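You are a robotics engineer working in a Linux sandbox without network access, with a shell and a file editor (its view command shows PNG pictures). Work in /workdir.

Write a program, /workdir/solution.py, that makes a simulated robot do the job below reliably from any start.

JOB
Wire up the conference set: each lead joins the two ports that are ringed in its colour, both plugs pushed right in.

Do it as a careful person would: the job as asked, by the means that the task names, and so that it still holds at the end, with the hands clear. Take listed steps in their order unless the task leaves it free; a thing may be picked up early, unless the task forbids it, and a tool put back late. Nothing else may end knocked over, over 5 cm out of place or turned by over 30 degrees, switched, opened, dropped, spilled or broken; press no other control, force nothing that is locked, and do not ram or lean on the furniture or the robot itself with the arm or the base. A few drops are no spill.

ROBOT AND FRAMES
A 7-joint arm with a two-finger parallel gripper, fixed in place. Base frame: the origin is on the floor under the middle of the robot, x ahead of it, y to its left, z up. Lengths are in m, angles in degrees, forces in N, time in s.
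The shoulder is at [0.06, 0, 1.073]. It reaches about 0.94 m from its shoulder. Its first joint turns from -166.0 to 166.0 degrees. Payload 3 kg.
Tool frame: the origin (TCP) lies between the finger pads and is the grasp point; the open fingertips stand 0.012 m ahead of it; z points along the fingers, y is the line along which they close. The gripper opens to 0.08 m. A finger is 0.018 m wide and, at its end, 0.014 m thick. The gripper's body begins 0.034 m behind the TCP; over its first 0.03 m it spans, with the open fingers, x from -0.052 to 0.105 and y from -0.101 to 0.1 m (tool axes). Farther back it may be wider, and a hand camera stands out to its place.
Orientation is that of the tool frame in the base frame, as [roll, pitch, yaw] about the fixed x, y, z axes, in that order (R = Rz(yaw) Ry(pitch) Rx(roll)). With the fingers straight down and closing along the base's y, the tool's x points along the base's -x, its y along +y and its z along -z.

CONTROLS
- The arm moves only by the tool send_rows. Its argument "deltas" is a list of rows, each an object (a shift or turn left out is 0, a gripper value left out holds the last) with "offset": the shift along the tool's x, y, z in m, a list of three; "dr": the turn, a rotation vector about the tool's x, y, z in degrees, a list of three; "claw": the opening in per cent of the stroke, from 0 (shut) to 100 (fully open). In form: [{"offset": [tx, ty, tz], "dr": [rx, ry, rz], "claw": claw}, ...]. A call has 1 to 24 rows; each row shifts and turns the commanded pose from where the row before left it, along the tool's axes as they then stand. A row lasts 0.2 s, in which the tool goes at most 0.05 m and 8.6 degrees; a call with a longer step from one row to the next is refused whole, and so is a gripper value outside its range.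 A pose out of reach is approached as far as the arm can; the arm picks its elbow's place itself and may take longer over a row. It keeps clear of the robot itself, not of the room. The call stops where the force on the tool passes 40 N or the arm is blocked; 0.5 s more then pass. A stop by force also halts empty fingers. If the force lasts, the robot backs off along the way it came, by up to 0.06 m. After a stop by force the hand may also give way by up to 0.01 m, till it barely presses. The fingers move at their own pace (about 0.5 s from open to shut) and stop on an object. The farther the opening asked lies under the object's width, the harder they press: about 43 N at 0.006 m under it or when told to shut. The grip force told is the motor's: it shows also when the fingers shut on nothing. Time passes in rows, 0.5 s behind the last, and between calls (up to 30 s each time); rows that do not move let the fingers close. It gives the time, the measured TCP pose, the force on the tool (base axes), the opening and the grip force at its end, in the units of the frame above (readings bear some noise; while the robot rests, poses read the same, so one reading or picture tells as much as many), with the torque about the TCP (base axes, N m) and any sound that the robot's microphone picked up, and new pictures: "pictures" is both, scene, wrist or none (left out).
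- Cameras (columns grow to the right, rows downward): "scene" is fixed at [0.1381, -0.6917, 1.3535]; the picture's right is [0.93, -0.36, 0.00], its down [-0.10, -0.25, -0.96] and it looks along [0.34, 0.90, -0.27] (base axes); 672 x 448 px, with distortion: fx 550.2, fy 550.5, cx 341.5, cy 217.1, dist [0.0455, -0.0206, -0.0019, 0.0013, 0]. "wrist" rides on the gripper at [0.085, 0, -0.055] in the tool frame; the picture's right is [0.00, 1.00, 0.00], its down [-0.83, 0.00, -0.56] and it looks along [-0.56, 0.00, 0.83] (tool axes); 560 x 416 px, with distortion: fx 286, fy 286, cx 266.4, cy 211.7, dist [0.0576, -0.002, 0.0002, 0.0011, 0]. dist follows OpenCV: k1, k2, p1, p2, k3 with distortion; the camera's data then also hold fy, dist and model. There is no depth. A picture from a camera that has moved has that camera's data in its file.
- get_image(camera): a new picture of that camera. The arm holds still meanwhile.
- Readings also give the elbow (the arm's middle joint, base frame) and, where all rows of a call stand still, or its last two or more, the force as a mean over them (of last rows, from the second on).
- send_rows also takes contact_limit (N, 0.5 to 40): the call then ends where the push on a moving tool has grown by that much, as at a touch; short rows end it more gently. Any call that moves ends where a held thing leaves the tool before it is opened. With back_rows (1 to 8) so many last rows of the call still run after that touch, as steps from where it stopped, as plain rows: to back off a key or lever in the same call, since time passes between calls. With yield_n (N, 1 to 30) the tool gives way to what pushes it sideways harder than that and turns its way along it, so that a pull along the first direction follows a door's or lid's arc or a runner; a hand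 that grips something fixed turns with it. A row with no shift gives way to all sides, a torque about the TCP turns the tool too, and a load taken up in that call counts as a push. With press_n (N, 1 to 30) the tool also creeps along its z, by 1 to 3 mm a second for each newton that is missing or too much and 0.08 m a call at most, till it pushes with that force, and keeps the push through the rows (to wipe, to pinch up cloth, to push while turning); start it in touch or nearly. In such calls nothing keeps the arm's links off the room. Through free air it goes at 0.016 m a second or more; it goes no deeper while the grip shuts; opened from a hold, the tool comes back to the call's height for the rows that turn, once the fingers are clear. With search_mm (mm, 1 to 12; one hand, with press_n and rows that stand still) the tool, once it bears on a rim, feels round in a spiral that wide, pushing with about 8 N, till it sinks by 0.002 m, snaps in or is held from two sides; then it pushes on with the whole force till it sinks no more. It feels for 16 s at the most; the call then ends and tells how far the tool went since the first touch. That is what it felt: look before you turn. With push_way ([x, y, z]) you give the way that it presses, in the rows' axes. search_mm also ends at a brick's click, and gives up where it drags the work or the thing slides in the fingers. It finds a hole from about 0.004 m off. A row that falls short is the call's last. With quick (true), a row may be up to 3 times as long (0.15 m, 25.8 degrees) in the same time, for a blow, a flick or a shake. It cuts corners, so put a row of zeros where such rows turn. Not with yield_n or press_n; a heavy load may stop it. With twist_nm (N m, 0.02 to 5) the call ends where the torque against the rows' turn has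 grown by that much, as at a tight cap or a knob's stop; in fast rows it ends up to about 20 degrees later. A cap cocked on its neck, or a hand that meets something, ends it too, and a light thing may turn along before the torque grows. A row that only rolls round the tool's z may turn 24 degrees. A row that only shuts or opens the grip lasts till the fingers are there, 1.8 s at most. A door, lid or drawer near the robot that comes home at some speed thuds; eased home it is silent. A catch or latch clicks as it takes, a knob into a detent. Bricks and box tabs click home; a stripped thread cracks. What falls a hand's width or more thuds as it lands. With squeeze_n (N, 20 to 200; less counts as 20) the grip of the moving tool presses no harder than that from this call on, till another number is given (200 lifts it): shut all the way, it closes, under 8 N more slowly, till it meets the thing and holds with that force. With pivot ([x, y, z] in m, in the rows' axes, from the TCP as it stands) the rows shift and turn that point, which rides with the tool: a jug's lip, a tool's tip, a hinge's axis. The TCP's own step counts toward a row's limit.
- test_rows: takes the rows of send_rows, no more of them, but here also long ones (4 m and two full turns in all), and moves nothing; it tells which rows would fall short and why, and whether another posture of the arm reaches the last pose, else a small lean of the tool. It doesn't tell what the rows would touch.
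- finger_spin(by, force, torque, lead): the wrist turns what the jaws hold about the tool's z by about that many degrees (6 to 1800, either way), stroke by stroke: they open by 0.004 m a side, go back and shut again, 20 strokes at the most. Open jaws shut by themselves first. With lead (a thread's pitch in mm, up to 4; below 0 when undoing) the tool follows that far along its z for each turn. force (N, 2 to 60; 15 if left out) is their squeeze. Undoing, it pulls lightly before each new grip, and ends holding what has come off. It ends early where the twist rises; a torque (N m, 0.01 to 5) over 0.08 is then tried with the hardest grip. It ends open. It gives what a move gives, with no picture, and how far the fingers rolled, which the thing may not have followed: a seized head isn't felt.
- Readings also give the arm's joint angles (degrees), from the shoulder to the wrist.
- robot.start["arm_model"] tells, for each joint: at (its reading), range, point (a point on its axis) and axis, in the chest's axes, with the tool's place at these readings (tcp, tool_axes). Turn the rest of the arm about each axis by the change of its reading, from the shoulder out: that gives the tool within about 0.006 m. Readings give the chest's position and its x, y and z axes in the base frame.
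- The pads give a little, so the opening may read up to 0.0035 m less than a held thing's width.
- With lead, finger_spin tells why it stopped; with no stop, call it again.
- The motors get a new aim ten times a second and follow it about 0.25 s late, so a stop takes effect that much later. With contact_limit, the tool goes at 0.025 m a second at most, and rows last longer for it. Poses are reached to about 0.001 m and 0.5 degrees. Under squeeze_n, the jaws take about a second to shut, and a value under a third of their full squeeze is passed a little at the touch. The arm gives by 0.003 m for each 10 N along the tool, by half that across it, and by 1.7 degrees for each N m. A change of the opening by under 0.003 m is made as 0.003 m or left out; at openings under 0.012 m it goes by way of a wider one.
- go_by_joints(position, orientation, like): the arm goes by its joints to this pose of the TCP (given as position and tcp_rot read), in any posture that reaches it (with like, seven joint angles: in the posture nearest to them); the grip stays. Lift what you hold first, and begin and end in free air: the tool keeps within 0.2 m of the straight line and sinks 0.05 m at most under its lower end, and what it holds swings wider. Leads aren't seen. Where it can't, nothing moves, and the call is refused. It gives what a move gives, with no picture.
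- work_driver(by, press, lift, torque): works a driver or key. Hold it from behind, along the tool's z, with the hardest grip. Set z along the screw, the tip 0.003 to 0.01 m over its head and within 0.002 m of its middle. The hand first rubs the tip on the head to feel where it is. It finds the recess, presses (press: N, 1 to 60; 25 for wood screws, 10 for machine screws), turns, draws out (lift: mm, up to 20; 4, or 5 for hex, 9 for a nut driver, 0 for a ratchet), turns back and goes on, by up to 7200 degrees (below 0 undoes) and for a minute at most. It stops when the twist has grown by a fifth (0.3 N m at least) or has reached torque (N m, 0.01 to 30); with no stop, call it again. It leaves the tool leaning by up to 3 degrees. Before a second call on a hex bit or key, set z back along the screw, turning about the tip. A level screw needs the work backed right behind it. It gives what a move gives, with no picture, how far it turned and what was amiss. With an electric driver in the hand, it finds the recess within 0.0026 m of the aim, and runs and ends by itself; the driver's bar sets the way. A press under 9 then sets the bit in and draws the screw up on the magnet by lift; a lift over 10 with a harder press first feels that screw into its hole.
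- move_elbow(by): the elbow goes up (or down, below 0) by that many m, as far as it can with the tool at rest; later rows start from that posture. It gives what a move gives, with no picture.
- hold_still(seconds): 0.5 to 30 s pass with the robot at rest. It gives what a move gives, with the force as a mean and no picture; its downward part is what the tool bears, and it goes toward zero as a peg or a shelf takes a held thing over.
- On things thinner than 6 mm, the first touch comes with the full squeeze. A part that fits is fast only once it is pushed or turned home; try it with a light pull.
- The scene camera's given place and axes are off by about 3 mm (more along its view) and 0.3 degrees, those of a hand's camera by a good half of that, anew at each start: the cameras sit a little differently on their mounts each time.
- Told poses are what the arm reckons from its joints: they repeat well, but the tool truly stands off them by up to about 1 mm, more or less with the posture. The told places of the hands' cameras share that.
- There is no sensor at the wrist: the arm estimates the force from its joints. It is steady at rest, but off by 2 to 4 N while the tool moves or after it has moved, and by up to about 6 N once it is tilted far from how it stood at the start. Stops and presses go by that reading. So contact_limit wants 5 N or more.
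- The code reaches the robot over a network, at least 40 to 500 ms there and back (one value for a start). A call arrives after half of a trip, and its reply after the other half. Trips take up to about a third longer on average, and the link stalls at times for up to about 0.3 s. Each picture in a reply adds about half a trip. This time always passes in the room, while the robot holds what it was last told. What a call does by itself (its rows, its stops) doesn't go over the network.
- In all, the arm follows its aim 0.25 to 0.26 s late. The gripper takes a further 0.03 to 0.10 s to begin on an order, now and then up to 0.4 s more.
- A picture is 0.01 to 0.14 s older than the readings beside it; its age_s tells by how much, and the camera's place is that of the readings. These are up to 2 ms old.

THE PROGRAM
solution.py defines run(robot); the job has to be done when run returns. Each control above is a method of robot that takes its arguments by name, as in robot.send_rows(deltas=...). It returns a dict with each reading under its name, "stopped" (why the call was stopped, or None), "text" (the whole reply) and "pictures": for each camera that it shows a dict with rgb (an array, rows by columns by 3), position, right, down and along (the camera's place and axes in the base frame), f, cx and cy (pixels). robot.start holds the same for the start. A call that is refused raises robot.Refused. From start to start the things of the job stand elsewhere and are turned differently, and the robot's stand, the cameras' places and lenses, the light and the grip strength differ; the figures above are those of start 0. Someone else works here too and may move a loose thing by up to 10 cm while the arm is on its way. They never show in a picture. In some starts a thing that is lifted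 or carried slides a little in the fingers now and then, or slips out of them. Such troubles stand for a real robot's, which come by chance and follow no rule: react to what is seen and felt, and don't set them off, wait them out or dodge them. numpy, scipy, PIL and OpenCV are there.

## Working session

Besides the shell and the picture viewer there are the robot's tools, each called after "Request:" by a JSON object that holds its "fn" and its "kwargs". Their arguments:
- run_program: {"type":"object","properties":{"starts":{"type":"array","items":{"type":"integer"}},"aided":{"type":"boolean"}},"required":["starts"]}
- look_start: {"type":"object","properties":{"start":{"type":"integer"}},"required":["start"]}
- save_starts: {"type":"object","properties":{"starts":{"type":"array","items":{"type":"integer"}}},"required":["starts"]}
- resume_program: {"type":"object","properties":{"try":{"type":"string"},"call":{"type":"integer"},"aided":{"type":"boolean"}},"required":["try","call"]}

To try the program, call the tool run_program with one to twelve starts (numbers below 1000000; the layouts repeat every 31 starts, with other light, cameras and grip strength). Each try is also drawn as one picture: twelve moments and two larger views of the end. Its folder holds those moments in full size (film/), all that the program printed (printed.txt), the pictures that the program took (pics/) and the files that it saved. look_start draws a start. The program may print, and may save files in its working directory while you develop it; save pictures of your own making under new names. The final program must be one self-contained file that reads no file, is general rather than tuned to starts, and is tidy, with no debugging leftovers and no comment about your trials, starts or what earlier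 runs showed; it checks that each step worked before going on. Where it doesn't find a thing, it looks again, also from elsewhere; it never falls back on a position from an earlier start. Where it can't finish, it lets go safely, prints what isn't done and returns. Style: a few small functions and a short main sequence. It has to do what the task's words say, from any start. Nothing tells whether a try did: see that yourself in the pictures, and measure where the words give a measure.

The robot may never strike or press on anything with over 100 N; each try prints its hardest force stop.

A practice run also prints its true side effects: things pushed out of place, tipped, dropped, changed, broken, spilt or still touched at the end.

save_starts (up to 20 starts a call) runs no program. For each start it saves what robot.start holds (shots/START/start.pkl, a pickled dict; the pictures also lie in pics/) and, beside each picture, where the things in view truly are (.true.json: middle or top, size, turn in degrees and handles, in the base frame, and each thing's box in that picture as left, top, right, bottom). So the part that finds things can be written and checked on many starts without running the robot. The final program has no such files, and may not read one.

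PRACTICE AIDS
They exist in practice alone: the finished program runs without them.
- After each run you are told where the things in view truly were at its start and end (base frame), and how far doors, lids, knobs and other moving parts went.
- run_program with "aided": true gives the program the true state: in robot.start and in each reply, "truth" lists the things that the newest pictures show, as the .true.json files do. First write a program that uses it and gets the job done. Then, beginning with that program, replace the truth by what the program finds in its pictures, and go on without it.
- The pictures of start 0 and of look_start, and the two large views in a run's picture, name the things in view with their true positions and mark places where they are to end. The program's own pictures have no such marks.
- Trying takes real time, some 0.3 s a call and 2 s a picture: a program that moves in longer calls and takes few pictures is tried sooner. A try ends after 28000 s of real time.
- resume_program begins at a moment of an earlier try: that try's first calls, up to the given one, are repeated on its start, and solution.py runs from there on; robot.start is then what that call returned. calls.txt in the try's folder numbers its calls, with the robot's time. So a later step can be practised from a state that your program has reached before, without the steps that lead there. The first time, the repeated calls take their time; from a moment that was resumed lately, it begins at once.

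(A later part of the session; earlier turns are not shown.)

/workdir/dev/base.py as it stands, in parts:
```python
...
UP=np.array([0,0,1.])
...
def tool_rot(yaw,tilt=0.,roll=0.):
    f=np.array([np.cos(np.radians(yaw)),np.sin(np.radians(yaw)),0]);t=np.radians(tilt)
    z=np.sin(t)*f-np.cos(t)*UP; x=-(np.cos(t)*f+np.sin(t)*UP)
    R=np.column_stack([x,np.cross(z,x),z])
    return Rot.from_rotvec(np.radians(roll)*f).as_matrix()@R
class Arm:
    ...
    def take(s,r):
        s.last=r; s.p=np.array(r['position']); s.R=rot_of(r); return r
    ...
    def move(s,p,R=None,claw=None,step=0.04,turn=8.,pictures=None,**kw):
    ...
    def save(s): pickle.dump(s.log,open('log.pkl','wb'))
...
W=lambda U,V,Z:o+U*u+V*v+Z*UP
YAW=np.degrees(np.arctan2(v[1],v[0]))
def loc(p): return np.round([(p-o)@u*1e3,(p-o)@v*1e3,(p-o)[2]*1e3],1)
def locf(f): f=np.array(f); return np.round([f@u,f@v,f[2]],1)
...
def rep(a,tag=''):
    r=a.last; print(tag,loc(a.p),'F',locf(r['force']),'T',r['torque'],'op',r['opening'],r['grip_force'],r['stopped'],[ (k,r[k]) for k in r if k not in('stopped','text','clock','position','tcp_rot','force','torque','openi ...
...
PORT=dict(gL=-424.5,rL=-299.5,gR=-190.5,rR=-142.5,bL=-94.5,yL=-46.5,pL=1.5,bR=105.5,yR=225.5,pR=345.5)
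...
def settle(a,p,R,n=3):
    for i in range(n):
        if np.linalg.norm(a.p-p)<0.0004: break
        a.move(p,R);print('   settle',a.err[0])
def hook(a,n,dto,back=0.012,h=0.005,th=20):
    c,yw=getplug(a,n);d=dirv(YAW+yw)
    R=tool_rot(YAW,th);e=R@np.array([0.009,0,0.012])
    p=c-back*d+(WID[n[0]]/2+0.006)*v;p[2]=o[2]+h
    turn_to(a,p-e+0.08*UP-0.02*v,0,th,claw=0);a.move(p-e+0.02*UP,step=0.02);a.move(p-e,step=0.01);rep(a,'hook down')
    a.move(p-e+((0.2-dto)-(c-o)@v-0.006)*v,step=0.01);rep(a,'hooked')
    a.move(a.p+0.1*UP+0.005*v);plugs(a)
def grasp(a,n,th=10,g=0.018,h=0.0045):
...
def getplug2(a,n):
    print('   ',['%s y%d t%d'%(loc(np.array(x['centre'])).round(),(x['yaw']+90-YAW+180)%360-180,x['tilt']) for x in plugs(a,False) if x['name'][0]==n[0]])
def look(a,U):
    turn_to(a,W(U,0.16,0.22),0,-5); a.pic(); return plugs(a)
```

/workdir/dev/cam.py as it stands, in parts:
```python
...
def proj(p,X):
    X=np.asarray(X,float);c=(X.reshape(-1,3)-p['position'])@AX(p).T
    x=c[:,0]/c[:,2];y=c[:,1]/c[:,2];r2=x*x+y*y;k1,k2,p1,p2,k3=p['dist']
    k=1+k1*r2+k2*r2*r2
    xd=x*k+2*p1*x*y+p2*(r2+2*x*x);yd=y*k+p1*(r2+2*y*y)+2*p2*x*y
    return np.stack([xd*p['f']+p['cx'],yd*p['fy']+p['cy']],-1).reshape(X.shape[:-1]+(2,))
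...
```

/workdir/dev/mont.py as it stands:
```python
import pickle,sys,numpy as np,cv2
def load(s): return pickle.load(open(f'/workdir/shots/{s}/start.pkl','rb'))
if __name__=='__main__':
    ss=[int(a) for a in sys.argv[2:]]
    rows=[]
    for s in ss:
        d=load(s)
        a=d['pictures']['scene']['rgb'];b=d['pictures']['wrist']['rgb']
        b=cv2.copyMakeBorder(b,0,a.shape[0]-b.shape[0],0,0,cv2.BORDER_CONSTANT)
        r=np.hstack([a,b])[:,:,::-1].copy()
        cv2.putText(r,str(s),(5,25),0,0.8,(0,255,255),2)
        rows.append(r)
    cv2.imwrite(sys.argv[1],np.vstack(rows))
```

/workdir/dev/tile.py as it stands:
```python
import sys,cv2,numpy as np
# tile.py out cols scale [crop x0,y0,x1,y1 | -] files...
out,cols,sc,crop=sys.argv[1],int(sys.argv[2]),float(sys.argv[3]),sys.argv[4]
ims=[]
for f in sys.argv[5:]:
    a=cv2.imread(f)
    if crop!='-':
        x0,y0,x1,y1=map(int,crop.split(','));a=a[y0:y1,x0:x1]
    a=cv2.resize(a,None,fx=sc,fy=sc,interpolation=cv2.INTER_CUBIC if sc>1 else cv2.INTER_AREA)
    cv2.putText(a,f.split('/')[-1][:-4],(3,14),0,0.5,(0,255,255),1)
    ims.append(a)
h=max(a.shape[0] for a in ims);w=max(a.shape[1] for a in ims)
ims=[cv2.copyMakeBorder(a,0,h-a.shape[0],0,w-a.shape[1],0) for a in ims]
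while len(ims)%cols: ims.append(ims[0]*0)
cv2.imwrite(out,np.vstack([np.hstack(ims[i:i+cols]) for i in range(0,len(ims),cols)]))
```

View /workdir/viz/a.png

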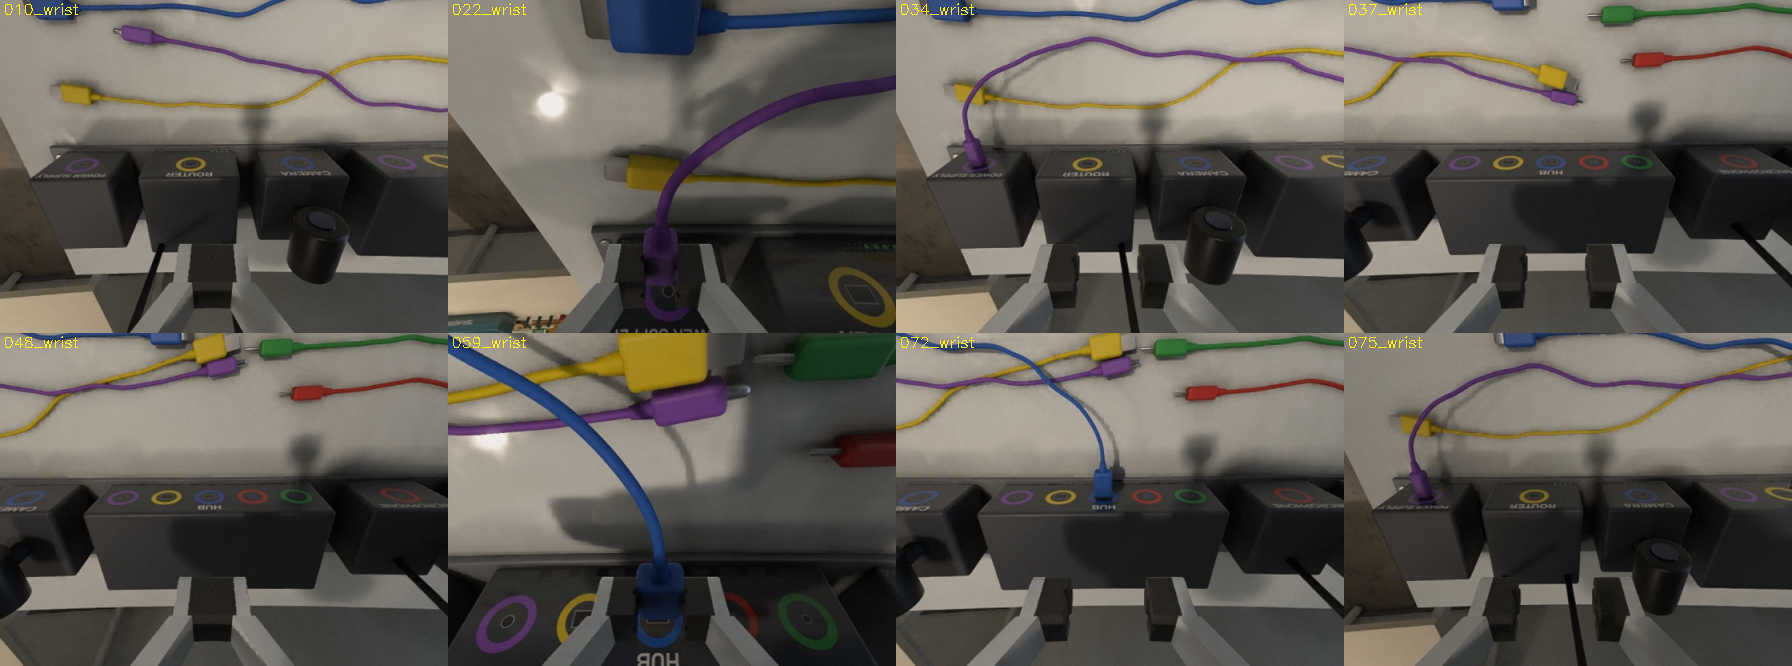

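```bash
cd /workdir; cat > dev/e6.py <<'E'
def insert(a,n,tip,th,off=(0,0),lift=0):
    R=tool_rot(YAW,th);port=W(PORT[n]/1e3+off[0]/1e3,0.1995,0.048+off[1]/1e3)
    if lift:
        a.move(W(PORT[n]/1e3,0.09,lift),step=0.02,turn=5);getplug2(a,n)
    a.move(port-0.05*v-R@tip+0.02*UP,R,step=0.015,turn=5)
    p=port-0.003*v-R@tip;a.move(p,R,step=0.01);settle(a,p,R);rep(a,'pre');getplug2(a,n)
    s=''
    for k in range(14):
        a.take(a.r.send_rows(deltas=[{'offset':(R.T@v*0.002).tolist()}]));s+=' %.1f:%.0f%s'%(loc(a.p+a.R@tip)[1]-199.5,-locf(a.last['force'])[1],a.last.get('heard',''))
        if np.linalg.norm(a.last['force'])>31:break
    print(s);getplug2(a,n)
    a.take(a.r.send_rows(deltas=[{'offset':(R.T@v*-0.003).tolist()}]))
    a.take(a.r.send_rows(deltas=[{'claw':(WID[n[0]]+0.012)/0.0008}]))
    a.move(a.p+0.08*UP-0.02*v,R);getplug2(a,n)
def run(robot):
    a=Arm(robot)
    hook(a,'pL',0.115)
    tip,th=grasp(a,'pL');a.move(W(-0.47,0.08,0.06),tool_rot(YAW+90,th),step=0.015);a.move(W(-0.47,0.08,0.02),step=0.01)
    a.take(a.r.send_rows(deltas=[{'claw':30}]));a.move(a.p+0.1*UP);look(a,0)
    tip,th=grasp(a,'bR',th=22,g=0.024,h=0.002);insert(a,'bR',tip,th);look(a,0)
    hook(a,'yR',0.115)
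    tip,th=grasp(a,'yR');insert(a,'yR',tip,th);look(a,0.1)
    hook(a,'pR',0.115);look(a,0.0)
    tip,th=grasp(a,'pR');insert(a,'pR',tip,th,lift=0.22);look(a,0.2);look(a,-0.05)
    a.save()
E
sed -i 's/def look(a,U):/def look(a,U):\n    a.move(a.p+max(0,o[2]+0.12-a.p[2])*UP)/; s/W(U,0.16,0.22),0,-5/W(U,0.17,0.26),0,-15/' dev/base.py
cat dev/base.py dev/e6.py > solution.py
```

```text
(no output)
```

Request:
{"fn": "run_program", "kwargs": {"starts": [0], "aided": true}}

```text
start 0: the program ran to its end; ended at 162 s after 150 calls; force stops 0; side effects: none; picture: runs/008_start0/film.png
truly, at the start (base frame, m): green lead middle [0.264, 0.426, 0.928]; green plug middle [0.113, 0.594, 0.932], turned 42.0 degrees; green plug middle [0.414, 0.259, 0.932], turned -138.0 degrees; blue lead middle [0.607, 0.025, 0.929]; blue plug middle [0.471, 0.174, 0.932], turned 42.0 degrees; blue plug middle [0.744, -0.125, 0.932], turned -138.0 degrees; red lead middle [0.289, 0.453, 0.929]; red plug middle [0.161, 0.593, 0.932], turned 43.0 degrees; red plug middle [0.418, 0.313, 0.932], turned -137.0 degrees; yellow lead middle [0.648, 0.094, 0.928]; yellow plug middle [0.493, 0.259, 0.932], turned 27.0 degrees; yellow plug middle [0.804, -0.076, 0.932], turned -147.0 degrees; purple lead middle [0.585, 0.178, 0.929]; purple plug middle [0.43, 0.386, 0.932], turned 42.0 degrees; purple plug middle [0.74, -0.026, 0.932], turned -129.0 degrees; white cupboard right key middle [0.471, 0.099, 0.856], turned to 0.0 degrees (shut 0.0, open 90.0)
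truly, at the end (base frame, m): green lead middle [0.253, 0.42, 0.928]; green plug middle [0.109, 0.592, 0.932], turned 29.0 degrees; green plug middle [0.413, 0.261, 0.932], turned -136.0 degrees; blue lead middle [0.524, 0.096, 0.938]; blue plug middle [0.434, 0.217, 0.932], turned -5.0 degrees; blue plug middle [0.68, 0.142, 0.974], turned -48.0 degrees; red lead middle [0.151, 0.561, 0.933]; red plug middle [0.162, 0.734, 0.932], turned -14.0 degrees; red plug middle [0.257, 0.449, 0.933], turned -125.0 degrees; yellow lead middle [0.588, 0.086, 0.928]; yellow plug middle [0.459, 0.271, 0.932], turned 37.0 degrees; yellow plug middle [0.763, 0.031, 0.936], turned -55.0 degrees; purple lead middle [0.628, 0.04, 0.945]; purple plug middle [0.463, 0.236, 0.932], turned 31.0 degrees; purple plug middle [0.839, -0.037, 0.974], turned -49.0 degrees; white cupboard right key middle [0.471, 0.099, 0.856], turned to 0.0 degrees (shut 0.0, open 90.0)
truly, parts that move: white cupboard right key turns from 0 (shut) to 90 (open) degrees: 0 at the start, 0 to 0 on the way, 0 at the end
5 2.7:21 2.6:23 2.7:29 2.7:36
    ['[-130.  102.    6.] y108 t90', '[228. 174.  49.] y0 t89']
    ['[-130.  102.    6.] y108 t90', '[244. 173.  10.] y-6 t95']
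g[-609   53    6] y-12 t90  g[-160   62    6] y-177 t90  b[-113   49    6] y-46 t90  b[106 184  49] y-90 t88  r[-681  186    6] y-55 t90  r[-404   69    7] y-166 t86  y[-130  102    6] y18 t90  y[244 173  10] y-96 t95  p[-476   86    6] y-1 t90  p[ 47 101   6] y-176 t90
pR [ 47.4 100.8   6. ] -86.35947634514557 90
hook down [ 35.4 116.8  19.2] F [ 0.8  0.3 -1.9] T [0.12, -0.3, 0.18] op 0.0 33.1 None []
hooked [35.  94.3 19.2] F [ 0.8  0.8 -2.4] T [0.28, -0.02, -0.04] op 0.0 32.7 None []
g[-609   53    6] y-12 t90  g[-160   62    6] y-177 t90  b[-113   49    6] y-46 t90  b[106 184  49] y-90 t88  r[-681  186    6] y-55 t90  r[-404   69    7] y-166 t86  y[-133  103    6] y12 t90  y[244 173  10] y-96 t95  p[-477   85    6] y-1 t90  p[48 79  6] y178 t90
g[-609   53    6] y-12 t90  g[-160   62    6] y-177 t90  b[-113   49    6] y-46 t90  b[106 184  49] y-90 t88  r[-681  186    6] y-55 t90  r[-404   69    7] y-166 t86  y[-133  103    6] y12 t90  y[244 173  10] y-96 t95  p[-477   85    6] y-1 t90  p[48 79  6] y178 t90
pR [48.1 78.9  6. ] -91.35947634514557 90
   settle [ 0.42 -0.24  0.32]
   settle [ 0.22 -0.14 -0.08]
down [43.4 79.1 17.8] F [-1.8  0.5  1.4] T [-0.12, 0.16, 0.09] op 0.025 0.1 None []
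closed [43.4 79.2 17.9] F [-1.4  1.   1.4] T [-0.14, 0.12, 0.08] op 0.0121 43.3 None [('mean force', [-0.44, 1.71, 1.34])]
    ['[-112.   84.    6.] y88 t90', '[350.  88. 208.] y-91 t90']
   settle [0.57 0.43 0.4 ]
   settle [-0.43 -0.07  0.  ]
   settle [ 0.27 -0.57 -0.7 ]
pre [345.9 166.6  59.2] F [ 1.3  0.  -0.2] T [0.16, 0.24, 0.04] op 0.0121 42.6 None []
    ['[-109.   84.    6.] y80 t90', '[347. 170.  48.] y-1 t90']
 -0.7:-0 1.4:1 2.6:3 4.6:5 5.4:7 6.7:10 7.3:13 10.2:12snap 11.4:14 11.4:18 11.5:24 11.4:31
    ['[-108.   83.    6.] y79 t90', '[345. 185.  48.] y0 t89']
    ['[-108.   83.    6.] y79 t90', '[345. 185.  48.] y0 t89']
g[-160   62    6] y-177 t90  b[-113   49    6] y-46 t90  b[106 184  48] y-89 t89  r[-404   69    7] y-166 t86  y[-137  103    6] y-4 t90  y[244 173  10] y-96 t95  p[-108   83    6] y-10 t90  p[345 185  48] y-90 t89
g[-609   53    6] y-12 t90  g[-160   62    6] y-177 t90  b[-113   49    6] y-46 t90  b[106 184  48] y-89 t89  r[-681  186    6] y-55 t90  r[-404   69    7] y-166 t86  y[-137  103    6] y-4 t90  y[244 173  10] y-96 t95  p[-108   83    6] y-10 t90  p[345 185  48] y-90 t89
```

```bash
cd /workdir; D=$(ls -d runs/* | tail -1); P=$D/pics; cat $D/printed.txt | sed 's/ t90//g; s/  */ /g; s/T \[[^]]*\]//' | grep -v "^g\[\|settle\|^down\|^hook\|^closed" | head -48; python3 dev/tile.py viz/a.png 3 1 0,0,560,300 $(ls $P/*wrist.png | tail -n +2)
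```

```text
pL [-242.4 157.5 6. ] 90.6405236548544 90
pL [-248. 78.5 6. ] 110.6405236548544 90
bR [349.1 55.5 6. ] -89.35947634514557 90
pre [105. 159.4 59.5] F [-0.3 0.8 -1.7]  op 0.018 43.2 None []
 ['[-112. 50. 6.] y43', '[106. 170. 50.] y0']
 -0.8:-0 0.9:-1 2.4:2 2.5:9 5.4:7 6.4:11 7.0:13 10.6:9snap 10.9:14 10.9:22 10.9:26 11.0:34
 ['[-113. 49. 6.] y43', '[106. 184. 49.] y0 t88']
 ['[-113. 49. 6.] y43', '[106. 184. 49.] y0 t88']
yR [350. 133.1 6. ] -98.35947634514557 90
yR [352. 79.5 6. ] -101.35947634514557 90
pre [225.9 164.2 59.6] F [ 1.9 -1.4 -2.1]  op 0.018 42.9 None []
 ['[-130. 102. 6.] y108', '[227. 168. 48.] y-1']
 -0.1:1 2.0:0 2.7:4 2.7:9 2.7:15 2.7:21 2.6:23 2.7:29 2.7:36
 ['[-130. 102. 6.] y108', '[228. 174. 49.] y0 t89']
 ['[-130. 102. 6.] y108', '[244. 173. 10.] y-6 t95']
pR [ 47.4 100.8 6. ] -86.35947634514557 90
pR [48.1 78.9 6. ] -91.35947634514557 90
 ['[-112. 84. 6.] y88', '[350. 88. 208.] y-91']
pre [345.9 166.6 59.2] F [ 1.3 0. -0.2]  op 0.0121 42.6 None []
 ['[-109. 84. 6.] y80', '[347. 170. 48.] y-1']
 -0.7:-0 1.4:1 2.6:3 4.6:5 5.4:7 6.7:10 7.3:13 10.2:12snap 11.4:14 11.4:18 11.5:24 11.4:31
 ['[-108. 83. 6.] y79', '[345. 185. 48.] y0 t89']
 ['[-108. 83. 6.] y79', '[345. 185. 48.] y0 t89']
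```

View /workdir/viz/a.png

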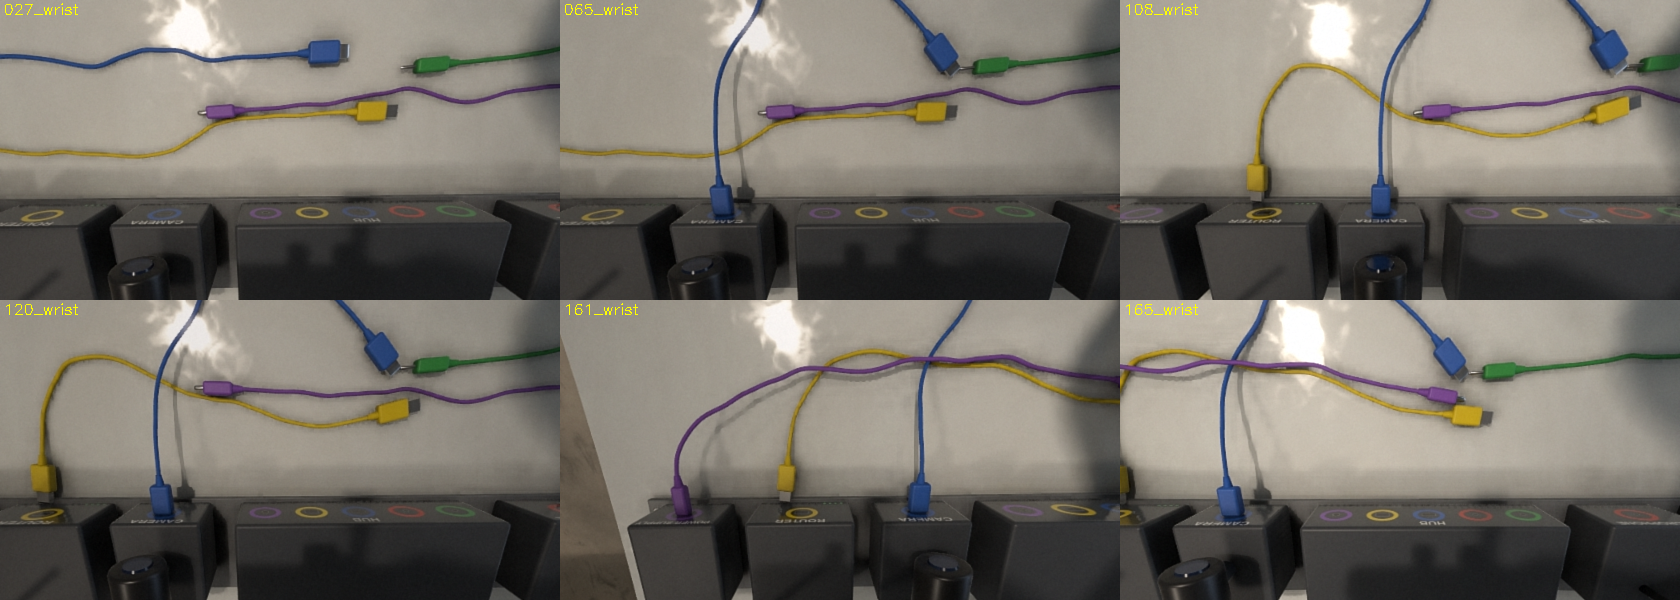

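```bash
cd /workdir; D=runs/008_start0; sed 's/ t90//g; s/  */ /g; s/T \[[^]]*\]//' $D/printed.txt | head -12; python3 dev/tile.py viz/a.png 2 1.3 60,200,400,330 $(ls $D/pics/*scene.png | sed -n 2,5p)
```

```text
pL [-242.4 157.5 6. ] 90.6405236548544 90
hook down [-229.5 175.4 26.5] F [ 1. -1.4 12.1]  op 0.0 33.0 None []
hooked [-230.4 95.9 15.4] F [1.7 4.2 4. ]  op 0.0 32.9 None []
g[-608 57 6] y0 g[-158 62 6] y-179 b[-56 48 6] y0 b[349 56 6] y-179 r[-573 92 6] y-1 r[-197 83 6] y-162 y[-110 104 6] y0 y[352 133 6] y171 p[-248 78 6] y20 p[270 118 6] y-178
pL [-248. 78.5 6. ] 110.6405236548544 90
 settle [0.58 0.35 0.22]
 settle [-0.92 -0.25 0.42]
 settle [ 0.28 0.45 -0.68]
down [-243.5 80.7 17.2] F [-0.5 -0.7 2.8]  op 0.025 0.2 None []
closed [-243.1 80.5 17.5] F [-0.3 -0.9 2.6]  op 0.0122 42.8 None [('mean force', [-0.8, -0.42, 2.3])]
g[-609 53 6] y-12 g[-160 62 6] y-177 b[-56 48 6] y0 b[349 56 6] y-179 r[-681 186 6] y-55 r[-404 69 7] y-166 t86 y[-111 103 6] y0 y[352 133 6] y171 p[-476 86 6] y-1 p[ 47 101 6] y-176
bR [349.1 55.5 6. ] -89.35947634514557 90
```

View /workdir/viz/a.png

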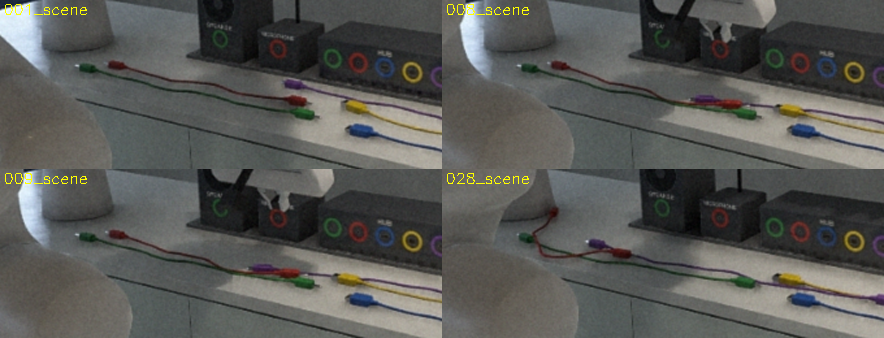

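```bash
cd /workdir/dev; cat > t4.py <<'E'
from cam import *
from mont import load
import json
def wb(rgb):
    a=rgb[::4,::4].reshape(-1,3).astype(float);m=a.max(1);s=1-a.min(1)/(m+1)
    ok=(m<245)&(s<0.35);a=a[ok];m=m[ok];a=a[m>np.percentile(m,70)]
    g=np.median(a/a.mean(1,keepdims=True),0);return g
S={}
for cam in ('wrist','scene'):
  G=[]
  for s in range(31):
    p=load(s)['pictures'][cam];g=wb(p['rgb']);G.append(g)
    im=(p['rgb']/g).astype(np.float32)
    hsv=cv2.cvtColor(im/255,cv2.COLOR_RGB2HSV)
    for t in json.load(open(f'../shots/{s}/pics/000_{cam}.true.json'))['things']:
        if 'plug' in t['name'] and 'box' in t:
            x,y=proj(p,t['centre']).round().astype(int)
            if 0<=x<im.shape[1] and 0<=y<im.shape[0] and hsv[y,x,1]>0.25:S.setdefault((cam,t['name']),[]).append(hsv[y,x])
  print(cam,np.min(G,0).round(2),np.max(G,0).round(2))
for k,a in sorted(S.items()):
    a=np.array(a);a[:,0]=(a[:,0]+40)%360-40
    print(k,len(a),*[np.percentile(a[:,i],[3,50,97]).round(2) for i in range(3)])
E
python3 t4.py
```

```text
wrist [0.99 0.99 0.83] [1.15 1.04 1.  ]
scene [0.85 1.   0.86] [1.12 1.04 1.12]
('scene', 'blue plug') 59 [218.14 220.76 224.87] [0.5  0.66 0.74] [0.26 0.46 0.64]
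('scene', 'green plug') 55 [121.45 134.55 184.62] [0.29 0.51 0.64] [0.16 0.24 0.47]
('scene', 'purple plug') 58 [262.99 274.29 287.19] [0.33 0.49 0.58] [0.19 0.34 0.56]
('scene', 'red plug') 58 [-22.24  -0.19   6.35] [0.31 0.64 0.77] [0.17 0.29 0.52]
('scene', 'yellow plug') 60 [45.37 48.01 50.8 ] [0.53 0.79 0.91] [0.26 0.58 0.79]
('wrist', 'blue plug') 55 [219.64 221.71 223.87] [0.55 0.63 0.76] [0.32 0.55 0.7 ]
('wrist', 'green plug') 31 [124.3  127.2  136.01] [0.42 0.52 0.63] [0.19 0.43 0.53]
('wrist', 'purple plug') 46 [260.08 271.79 274.18] [0.42 0.5  0.58] [0.23 0.45 0.69]
('wrist', 'red plug') 26 [0.55 2.64 3.91] [0.6  0.68 0.77] [0.28 0.48 0.67]
('wrist', 'yellow plug') 49 [47.49 49.71 54.06] [0.6  0.74 0.9 ] [0.24 0.66 0.84]
```

```bash
cd /workdir; ls; ls runs; cat dev/base.py; cat dev/cam.py
```

```text
dev
pics
runs
shots
solution.py
start0
viz
003_start0
004_start0
005_start0
006_start0
007_start0
008_start0
import numpy as np, cv2, pickle
from scipy.spatial.transform import Rotation as Rot
UP=np.array([0,0,1.])
def rot_of(r): return Rot.from_euler('xyz',r['tcp_rot'],degrees=True).as_matrix()
def tool_rot(yaw,tilt=0.,roll=0.):
    f=np.array([np.cos(np.radians(yaw)),np.sin(np.radians(yaw)),0]);t=np.radians(tilt)
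    z=np.sin(t)*f-np.cos(t)*UP; x=-(np.cos(t)*f+np.sin(t)*UP)
    R=np.column_stack([x,np.cross(z,x),z])
    return Rot.from_rotvec(np.radians(roll)*f).as_matrix()@R
class Arm:
    def __init__(s,robot):
        s.r=robot; s.take(robot.start); s.log=[]
    def take(s,r):
        s.last=r; s.p=np.array(r['position']); s.R=rot_of(r); return r
    def rows(s,p,R,step=0.04,turn=8.,p0=None,R0=None):
        p0=s.p if p0 is None else p0; R0=s.R if R0 is None else R0
        rv=Rot.from_matrix(R0.T@R).as_rotvec(); d=np.asarray(p)-p0
        n=int(max(1,np.ceil(np.linalg.norm(d)/step),np.ceil(np.degrees(np.linalg.norm(rv))/turn)))
        out=[]
        for i in range(n):
            Ri=R0@Rot.from_rotvec(rv*i/n).as_matrix()
            out.append({'offset':(Ri.T@d/n).tolist(),'dr':np.degrees(rv/n).tolist()})
        return out
    def move(s,p,R=None,claw=None,step=0.04,turn=8.,pictures=None,**kw):
        R=s.R if R is None else R
        rows=s.rows(p,R,step,turn)
        if claw is not None: rows[0]['claw']=claw
        while rows:
            part,rows=rows[:24],rows[24:]
            k=dict(kw)
            if pictures and not rows: k['pictures']=pictures
            r=s.take(s.r.send_rows(deltas=part,**k))
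            if r['stopped']: print('STOP',r['stopped']);break
        s.err=(np.round((s.p-p)*1e3,2),np.round(np.degrees(Rot.from_matrix(R.T@s.R).as_rotvec()),2))
        return r
    def pic(s,cam='wrist',tag=''):
        r=s.r.get_image(camera=cam); s.log.append((tag,r)); return r['pictures'][cam]
    def save(s): pickle.dump(s.log,open('log.pkl','wb'))
v=np.array([.7506,.6608,0]);u=np.array([v[1],-v[0],0]);o=np.array([0.472,0.1,0.926])
W=lambda U,V,Z:o+U*u+V*v+Z*UP
YAW=np.degrees(np.arctan2(v[1],v[0]))
def loc(p): return np.round([(p-o)@u*1e3,(p-o)@v*1e3,(p-o)[2]*1e3],1)
def locf(f): f=np.array(f); return np.round([f@u,f@v,f[2]],1)
def plugs(a,show=True):
    r=a.r.get_image(camera='scene'); t=r['truth']
    t=t['things'] if isinstance(t,dict) else t
    P=[x for x in t if 'plug' in x['name']]
    if show: print('  '.join('%s%s y%d t%d'%(x['name'][0],loc(np.array(x['centre'])).round().astype(int),(x['yaw']-YAW+180)%360-180,x['tilt']) for x in P))
    return P
def rep(a,tag=''):
    r=a.last; print(tag,loc(a.p),'F',locf(r['force']),'T',r['torque'],'op',r['opening'],r['grip_force'],r['stopped'],[ (k,r[k]) for k in r if k not in('stopped','text','clock','position','tcp_rot','force','torque','opening','grip_force','joint angles','elbow','chest position','chest axes','pictures','truth','joints allow a turn about the tool\'s z of')])
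def dirv(yaw): return np.array([np.cos(np.radians(yaw)),np.sin(np.radians(yaw)),0])
TIP=dict(g=.014,r=.014,b=.009,y=.013,p=.010);WID=dict(g=.013,r=.013,b=.019,y=.019,p=.013)
PORT=dict(gL=-424.5,rL=-299.5,gR=-190.5,rR=-142.5,bL=-94.5,yL=-46.5,pL=1.5,bR=105.5,yR=225.5,pR=345.5)
def getplug(a,n):
    P=[x for x in plugs(a,False) if x['name'][0]==n[0]]
    assert len(P)==2,n
    x=P['LR'.index(n[1])];yw=(x['yaw']+90-YAW+180)%360-180
    d=dirv(YAW+yw);c=np.array(x['centre'])+d*(0.005-TIP[n[0]]/2)
    print(n,loc(c),yw,x['tilt']);return c,yw
def turn_to(a,p,yw,th,**k):
    cur=(np.degrees(np.arctan2(a.R[0,1],-a.R[1,1]))-YAW)%360-180
    if abs(yw-cur)>120: a.move((a.p+p)/2,tool_rot(YAW+(yw+cur)/2,th),**k)
    return a.move(p,tool_rot(YAW+yw,th),**k)
def settle(a,p,R,n=3):
    for i in range(n):
        if np.linalg.norm(a.p-p)<0.0004: break
        a.move(p,R);print('   settle',a.err[0])
def hook(a,n,dto,back=0.012,h=0.005,th=20):
    c,yw=getplug(a,n);d=dirv(YAW+yw)
    R=tool_rot(YAW,th);e=R@np.array([0.009,0,0.012])
    p=c-back*d+(WID[n[0]]/2+0.006)*v;p[2]=o[2]+h
    turn_to(a,p-e+0.08*UP-0.02*v,0,th,claw=0);a.move(p-e+0.02*UP,step=0.02);a.move(p-e,step=0.01);rep(a,'hook down')
    a.move(p-e+((0.2-dto)-(c-o)@v-0.006)*v,step=0.01);rep(a,'hooked')
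    a.move(a.p+0.1*UP+0.005*v);plugs(a)
def grasp(a,n,th=10,g=0.018,h=0.0045):
    c,yw=getplug(a,n);d=dirv(YAW+yw);R=tool_rot(YAW+yw,th)
    e=R@np.array([0.009,0,0.012]);z=h-e[2]
    tcp=c+(0.015-g-(z-0.0065)*np.tan(np.radians(th)))*d;tcp[2]=o[2]+z
    turn_to(a,tcp+0.08*UP,yw,th,claw=(WID[n[0]]+0.012)/0.0008)
    a.move(tcp+0.015*UP,R,step=0.02);a.move(tcp,R,step=0.01);settle(a,tcp,R);rep(a,'down')
    a.take(a.r.send_rows(deltas=[{'claw':0}]));rep(a,'closed')
    tip=a.R.T@(c+(0.015+TIP[n[0]])*d-a.p)
    a.move(a.p+0.05*UP,R,step=0.015);return tip,th
def insert(a,n,tip,th,off=(0,0),search=True,F=25):
    R=tool_rot(YAW,th);port=W(PORT[n]/1e3+off[0]/1e3,0.1995,0.048+off[1]/1e3)
    a.move(port-0.04*v-R@tip+0.01*UP,R,step=0.015,turn=5);a.pic()
    p=port-0.003*v-R@tip;a.move(p,R,step=0.01);settle(a,p,R);rep(a,'pre');getplug2(a,n)
    a.take(a.r.send_rows(deltas=[{}]*3,press_n=F,search_mm=5,push_way=(R.T@v).tolist()));rep(a,'search');print('  depth',loc(a.p+a.R@tip),a.last['clock']);getplug2(a,n)
    a.take(a.r.send_rows(deltas=[{'claw':(WID[n[0]]+0.012)/0.0008}]))
    a.move(a.p+0.08*UP-0.02*v,R);getplug2(a,n)
def getplug2(a,n):
    print('   ',['%s y%d t%d'%(loc(np.array(x['centre'])).round(),(x['yaw']+90-YAW+180)%360-180,x['tilt']) for x in plugs(a,False) if x['name'][0]==n[0]])
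def look(a,U):
    a.move(a.p+max(0,o[2]+0.12-a.p[2])*UP)
    turn_to(a,W(U,0.17,0.26),0,-15); a.pic(); return plugs(a)
import numpy as np,cv2,json
def loadpic(f):
    p=json.load(open(f[:-4]+'.json'))
    p={k:(np.array(v) if isinstance(v,list) else v) for k,v in p.items()}
    p['rgb']=cv2.imread(f)[:,:,::-1].copy();return p
def KM(p): return np.array([[p['f'],0,p['cx']],[0,p['fy'],p['cy']],[0,0,1]])
def AX(p): return np.array([p['right'],p['down'],p['along']])
def ray(p,uv):
    x=cv2.undistortPoints(np.array([[uv]],float),KM(p),np.array(p['dist']))[0,0]
    r=x[0]*p['right']+x[1]*p['down']+p['along'];return r/np.linalg.norm(r)
def proj(p,X):
    X=np.asarray(X,float);c=(X.reshape(-1,3)-p['position'])@AX(p).T
    x=c[:,0]/c[:,2];y=c[:,1]/c[:,2];r2=x*x+y*y;k1,k2,p1,p2,k3=p['dist']
    k=1+k1*r2+k2*r2*r2
    xd=x*k+2*p1*x*y+p2*(r2+2*x*x);yd=y*k+p1*(r2+2*y*y)+2*p2*x*y
    return np.stack([xd*p['f']+p['cx'],yd*p['fy']+p['cy']],-1).reshape(X.shape[:-1]+(2,))
def tri(obs):
    A=np.zeros((3,3));b=np.zeros(3)
    for p,uv in obs:
        r=ray(p,uv);M=np.eye(3)-np.outer(r,r);A+=M;b+=M@p['position']
    return np.linalg.solve(A,b)
def rect(p,o,e1,e2,r1,r2,res,grid=0.01):
    a=np.arange(r1[0],r1[1],res);b=np.arange(r2[0],r2[1],res)
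    X=o+a[None,:,None]*e1+b[:,None,None]*e2
    m=proj(p,X).astype(np.float32)
    im=cv2.remap(p['rgb'][:,:,::-1].copy(),m[...,0],m[...,1],cv2.INTER_CUBIC)
    im=(255*(im/255.)**0.7).astype(np.uint8)
    if grid:
        ov=im.copy()
        for g in np.arange(np.ceil(r1[0]/grid),r1[1]/grid):
            x=int(round((g*grid-r1[0])/res));cv2.line(ov,(x,0),(x,9999),(0,255,255),1);cv2.putText(im,'%d'%round(g*grid*1e3),(x+2,12),0,0.4,(0,255,0))
        for g in np.arange(np.ceil(r2[0]/grid),r2[1]/grid):
            y=int(round((g*grid-r2[0])/res));cv2.line(ov,(0,y),(9999,y),(0,255,255),1);cv2.putText(im,'%d'%round(g*grid*1e3),(2,y-2),0,0.4,(0,255,0))
        im=cv2.addWeighted(im,0.75,ov,0.25,0)
    return im
```

```bash
cd /workdir; cat dev/t2.py; cat dev/t4.py; cat dev/tile.py; cat dev/mont.py; cat dev/e6.py
```

```text
from cam import *
import glob
from scipy.optimize import least_squares
from scipy.spatial.transform import Rotation as Rot
v=np.array([.7507,.6606,0]);u=np.array([v[1],-v[0],0]);o=np.array([0.472,0.1,0.926]);UP=np.array([0,0,1.])
HUE=dict(g=65,r=3,b=108,y=24,p=138)
ports=[('g',-.41),('r',-.305),('g',-.194),('r',-.146),('b',-.097),('y',-.0485),('p',0),('b',.105),('y',.225),('p',.344)]
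fs=sorted(glob.glob('../runs/004_start0/pics/*wrist.png'))+sorted(glob.glob('../runs/003_start0/pics/*wrist.png'))[2:12]
obs=[]
for f in fs:
    p=loadpic(f)
    hsv=cv2.cvtColor(p['rgb'],cv2.COLOR_RGB2HSV).astype(int)
    for c,h in HUE.items():
        m=((np.abs((hsv[...,0]-h+90)%180-90)<14)&(hsv[...,1]>90)&(hsv[...,2]>40)).astype(np.uint8)
        cs,hi=cv2.findContours(m,cv2.RETR_CCOMP,cv2.CHAIN_APPROX_NONE)
        for i,k in enumerate(cs):
            if hi[0,i,3]>=0 and cv2.contourArea(k)>150:
                out=cs[hi[0,i,3]]
                if not 1.5<cv2.contourArea(out)/cv2.contourArea(k)<3.5: continue
                e=cv2.fitEllipse(out)
                if abs(np.pi/4*e[1][0]*e[1][1]/cv2.contourArea(out)-1)>0.01: continue
                for j,(cc,U) in enumerate(ports):
                    if cc==c and np.linalg.norm(proj(p,o+U*u+0.2*v+0.046*UP)-e[0])<40:
                        obs.append((j,p,out[:,0].astype(float),k[:,0].astype(float)))
print(len(obs),np.bincount([x[0] for x in obs]))
def und(p,pts): 
    x=cv2.undistortPoints(pts[:,None],KM(p),p['dist'])[:,0];return np.c_[x,np.ones(len(x))]
O=[(j,p,und(p,a[::3]),und(p,b[::3])) for j,p,a,b in obs]
def res(x,cal=True):
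    yaw=x[0];vv=np.array([np.cos(yaw),np.sin(yaw),0]);uu=np.array([vv[1],-vv[0],0])
    r=[]
    for j,p,a,b in O:
        A=AX(p);pos=p['position']+x[4:7]@A;A=Rot.from_rotvec(x[7:10]).as_matrix().T@A
        C=o+x[10+3*j]*uu+x[11+3*j]*vv+x[12+3*j]*UP
        for pts,rad,sg in((a,x[1],1),(b,x[2],-1)):
            d=pts@A;t=((C-pos)@vv)/(d@vv);X=pos+d*t[:,None]
            r.append((np.linalg.norm(X-C,axis=1)-rad+sg*x[3]*t/286)/t*286)
    r.append(x[4:7]/0.002*3);r.append(x[7:10]/0.003*3)
    return np.concatenate(r)
x0=np.r_[np.arctan2(v[1],v[0]),0.017,0.012,0,np.zeros(6),np.array([[U,0.2,0.046] for c,U in ports]).ravel()]
s=least_squares(res,x0,loss='soft_l1',x_scale='jac');x=s.x
print(np.degrees(x[0]),x[1:4],x[4:7]*1e3,np.degrees(x[7:10]),np.std(s.fun));print((x[10:].reshape(-1,3)*1e3).round(1))
np.save('cal0.npy',x)
from cam import *
from mont import load
import json
def wb(rgb):
    a=rgb[::4,::4].reshape(-1,3).astype(float);m=a.max(1);s=1-a.min(1)/(m+1)
    ok=(m<245)&(s<0.35);a=a[ok];m=m[ok];a=a[m>np.percentile(m,70)]
    g=np.median(a/a.mean(1,keepdims=True),0);return g
S={}
for cam in ('wrist','scene'):
  G=[]
  for s in range(31):
    p=load(s)['pictures'][cam];g=wb(p['rgb']);G.append(g)
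    im=(p['rgb']/g).astype(np.float32)
    hsv=cv2.cvtColor(im/255,cv2.COLOR_RGB2HSV)
    for t in json.load(open(f'../shots/{s}/pics/000_{cam}.true.json'))['things']:
        if 'plug' in t['name'] and 'box' in t:
            x,y=proj(p,t['centre']).round().astype(int)
            if 0<=x<im.shape[1] and 0<=y<im.shape[0] and hsv[y,x,1]>0.25:S.setdefault((cam,t['name']),[]).append(hsv[y,x])
  print(cam,np.min(G,0).round(2),np.max(G,0).round(2))
for k,a in sorted(S.items()):
    a=np.array(a);a[:,0]=(a[:,0]+40)%360-40
    print(k,len(a),*[np.percentile(a[:,i],[3,50,97]).round(2) for i in range(3)])
import sys,cv2,numpy as np
# tile.py out cols scale [crop x0,y0,x1,y1 | -] files...
out,cols,sc,crop=sys.argv[1],int(sys.argv[2]),float(sys.argv[3]),sys.argv[4]
ims=[]
for f in sys.argv[5:]:
    a=cv2.imread(f)
    if crop!='-':
        x0,y0,x1,y1=map(int,crop.split(','));a=a[y0:y1,x0:x1]
    a=cv2.resize(a,None,fx=sc,fy=sc,interpolation=cv2.INTER_CUBIC if sc>1 else cv2.INTER_AREA)
    cv2.putText(a,f.split('/')[-1][:-4],(3,14),0,0.5,(0,255,255),1)
    ims.append(a)
h=max(a.shape[0] for a in ims);w=max(a.shape[1] for a in ims)
ims=[cv2.copyMakeBorder(a,0,h-a.shape[0],0,w-a.shape[1],0) for a in ims]
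while len(ims)%cols: ims.append(ims[0]*0)
cv2.imwrite(out,np.vstack([np.hstack(ims[i:i+cols]) for i in range(0,len(ims),cols)]))
import pickle,sys,numpy as np,cv2
def load(s): return pickle.load(open(f'/workdir/shots/{s}/start.pkl','rb'))
if __name__=='__main__':
    ss=[int(a) for a in sys.argv[2:]]
    rows=[]
    for s in ss:
        d=load(s)
        a=d['pictures']['scene']['rgb'];b=d['pictures']['wrist']['rgb']
        b=cv2.copyMakeBorder(b,0,a.shape[0]-b.shape[0],0,0,cv2.BORDER_CONSTANT)
        r=np.hstack([a,b])[:,:,::-1].copy()
        cv2.putText(r,str(s),(5,25),0,0.8,(0,255,255),2)
        rows.append(r)
    cv2.imwrite(sys.argv[1],np.vstack(rows))
def insert(a,n,tip,th,off=(0,0),lift=0):
    R=tool_rot(YAW,th);port=W(PORT[n]/1e3+off[0]/1e3,0.1995,0.048+off[1]/1e3)
    if lift:
        a.move(W(PORT[n]/1e3,0.09,lift),step=0.02,turn=5);getplug2(a,n)
    a.move(port-0.05*v-R@tip+0.02*UP,R,step=0.015,turn=5)
    p=port-0.003*v-R@tip;a.move(p,R,step=0.01);settle(a,p,R);rep(a,'pre');getplug2(a,n)
    s=''
    for k in range(14):
        a.take(a.r.send_rows(deltas=[{'offset':(R.T@v*0.002).tolist()}]));s+=' %.1f:%.0f%s'%(loc(a.p+a.R@tip)[1]-199.5,-locf(a.last['force'])[1],a.last.get('heard',''))
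        if np.linalg.norm(a.last['force'])>31:break
    print(s);getplug2(a,n)
    a.take(a.r.send_rows(deltas=[{'offset':(R.T@v*-0.003).tolist()}]))
    a.take(a.r.send_rows(deltas=[{'claw':(WID[n[0]]+0.012)/0.0008}]))
    a.move(a.p+0.08*UP-0.02*v,R);getplug2(a,n)
def run(robot):
    a=Arm(robot)
    hook(a,'pL',0.115)
    tip,th=grasp(a,'pL');a.move(W(-0.47,0.08,0.06),tool_rot(YAW+90,th),step=0.015);a.move(W(-0.47,0.08,0.02),step=0.01)
    a.take(a.r.send_rows(deltas=[{'claw':30}]));a.move(a.p+0.1*UP);look(a,0)
    tip,th=grasp(a,'bR',th=22,g=0.024,h=0.002);insert(a,'bR',tip,th);look(a,0)
    hook(a,'yR',0.115)
    tip,th=grasp(a,'yR');insert(a,'yR',tip,th);look(a,0.1)
    hook(a,'pR',0.115);look(a,0.0)
    tip,th=grasp(a,'pR');insert(a,'pR',tip,th,lift=0.22);look(a,0.2);look(a,-0.05)
    a.save()
```

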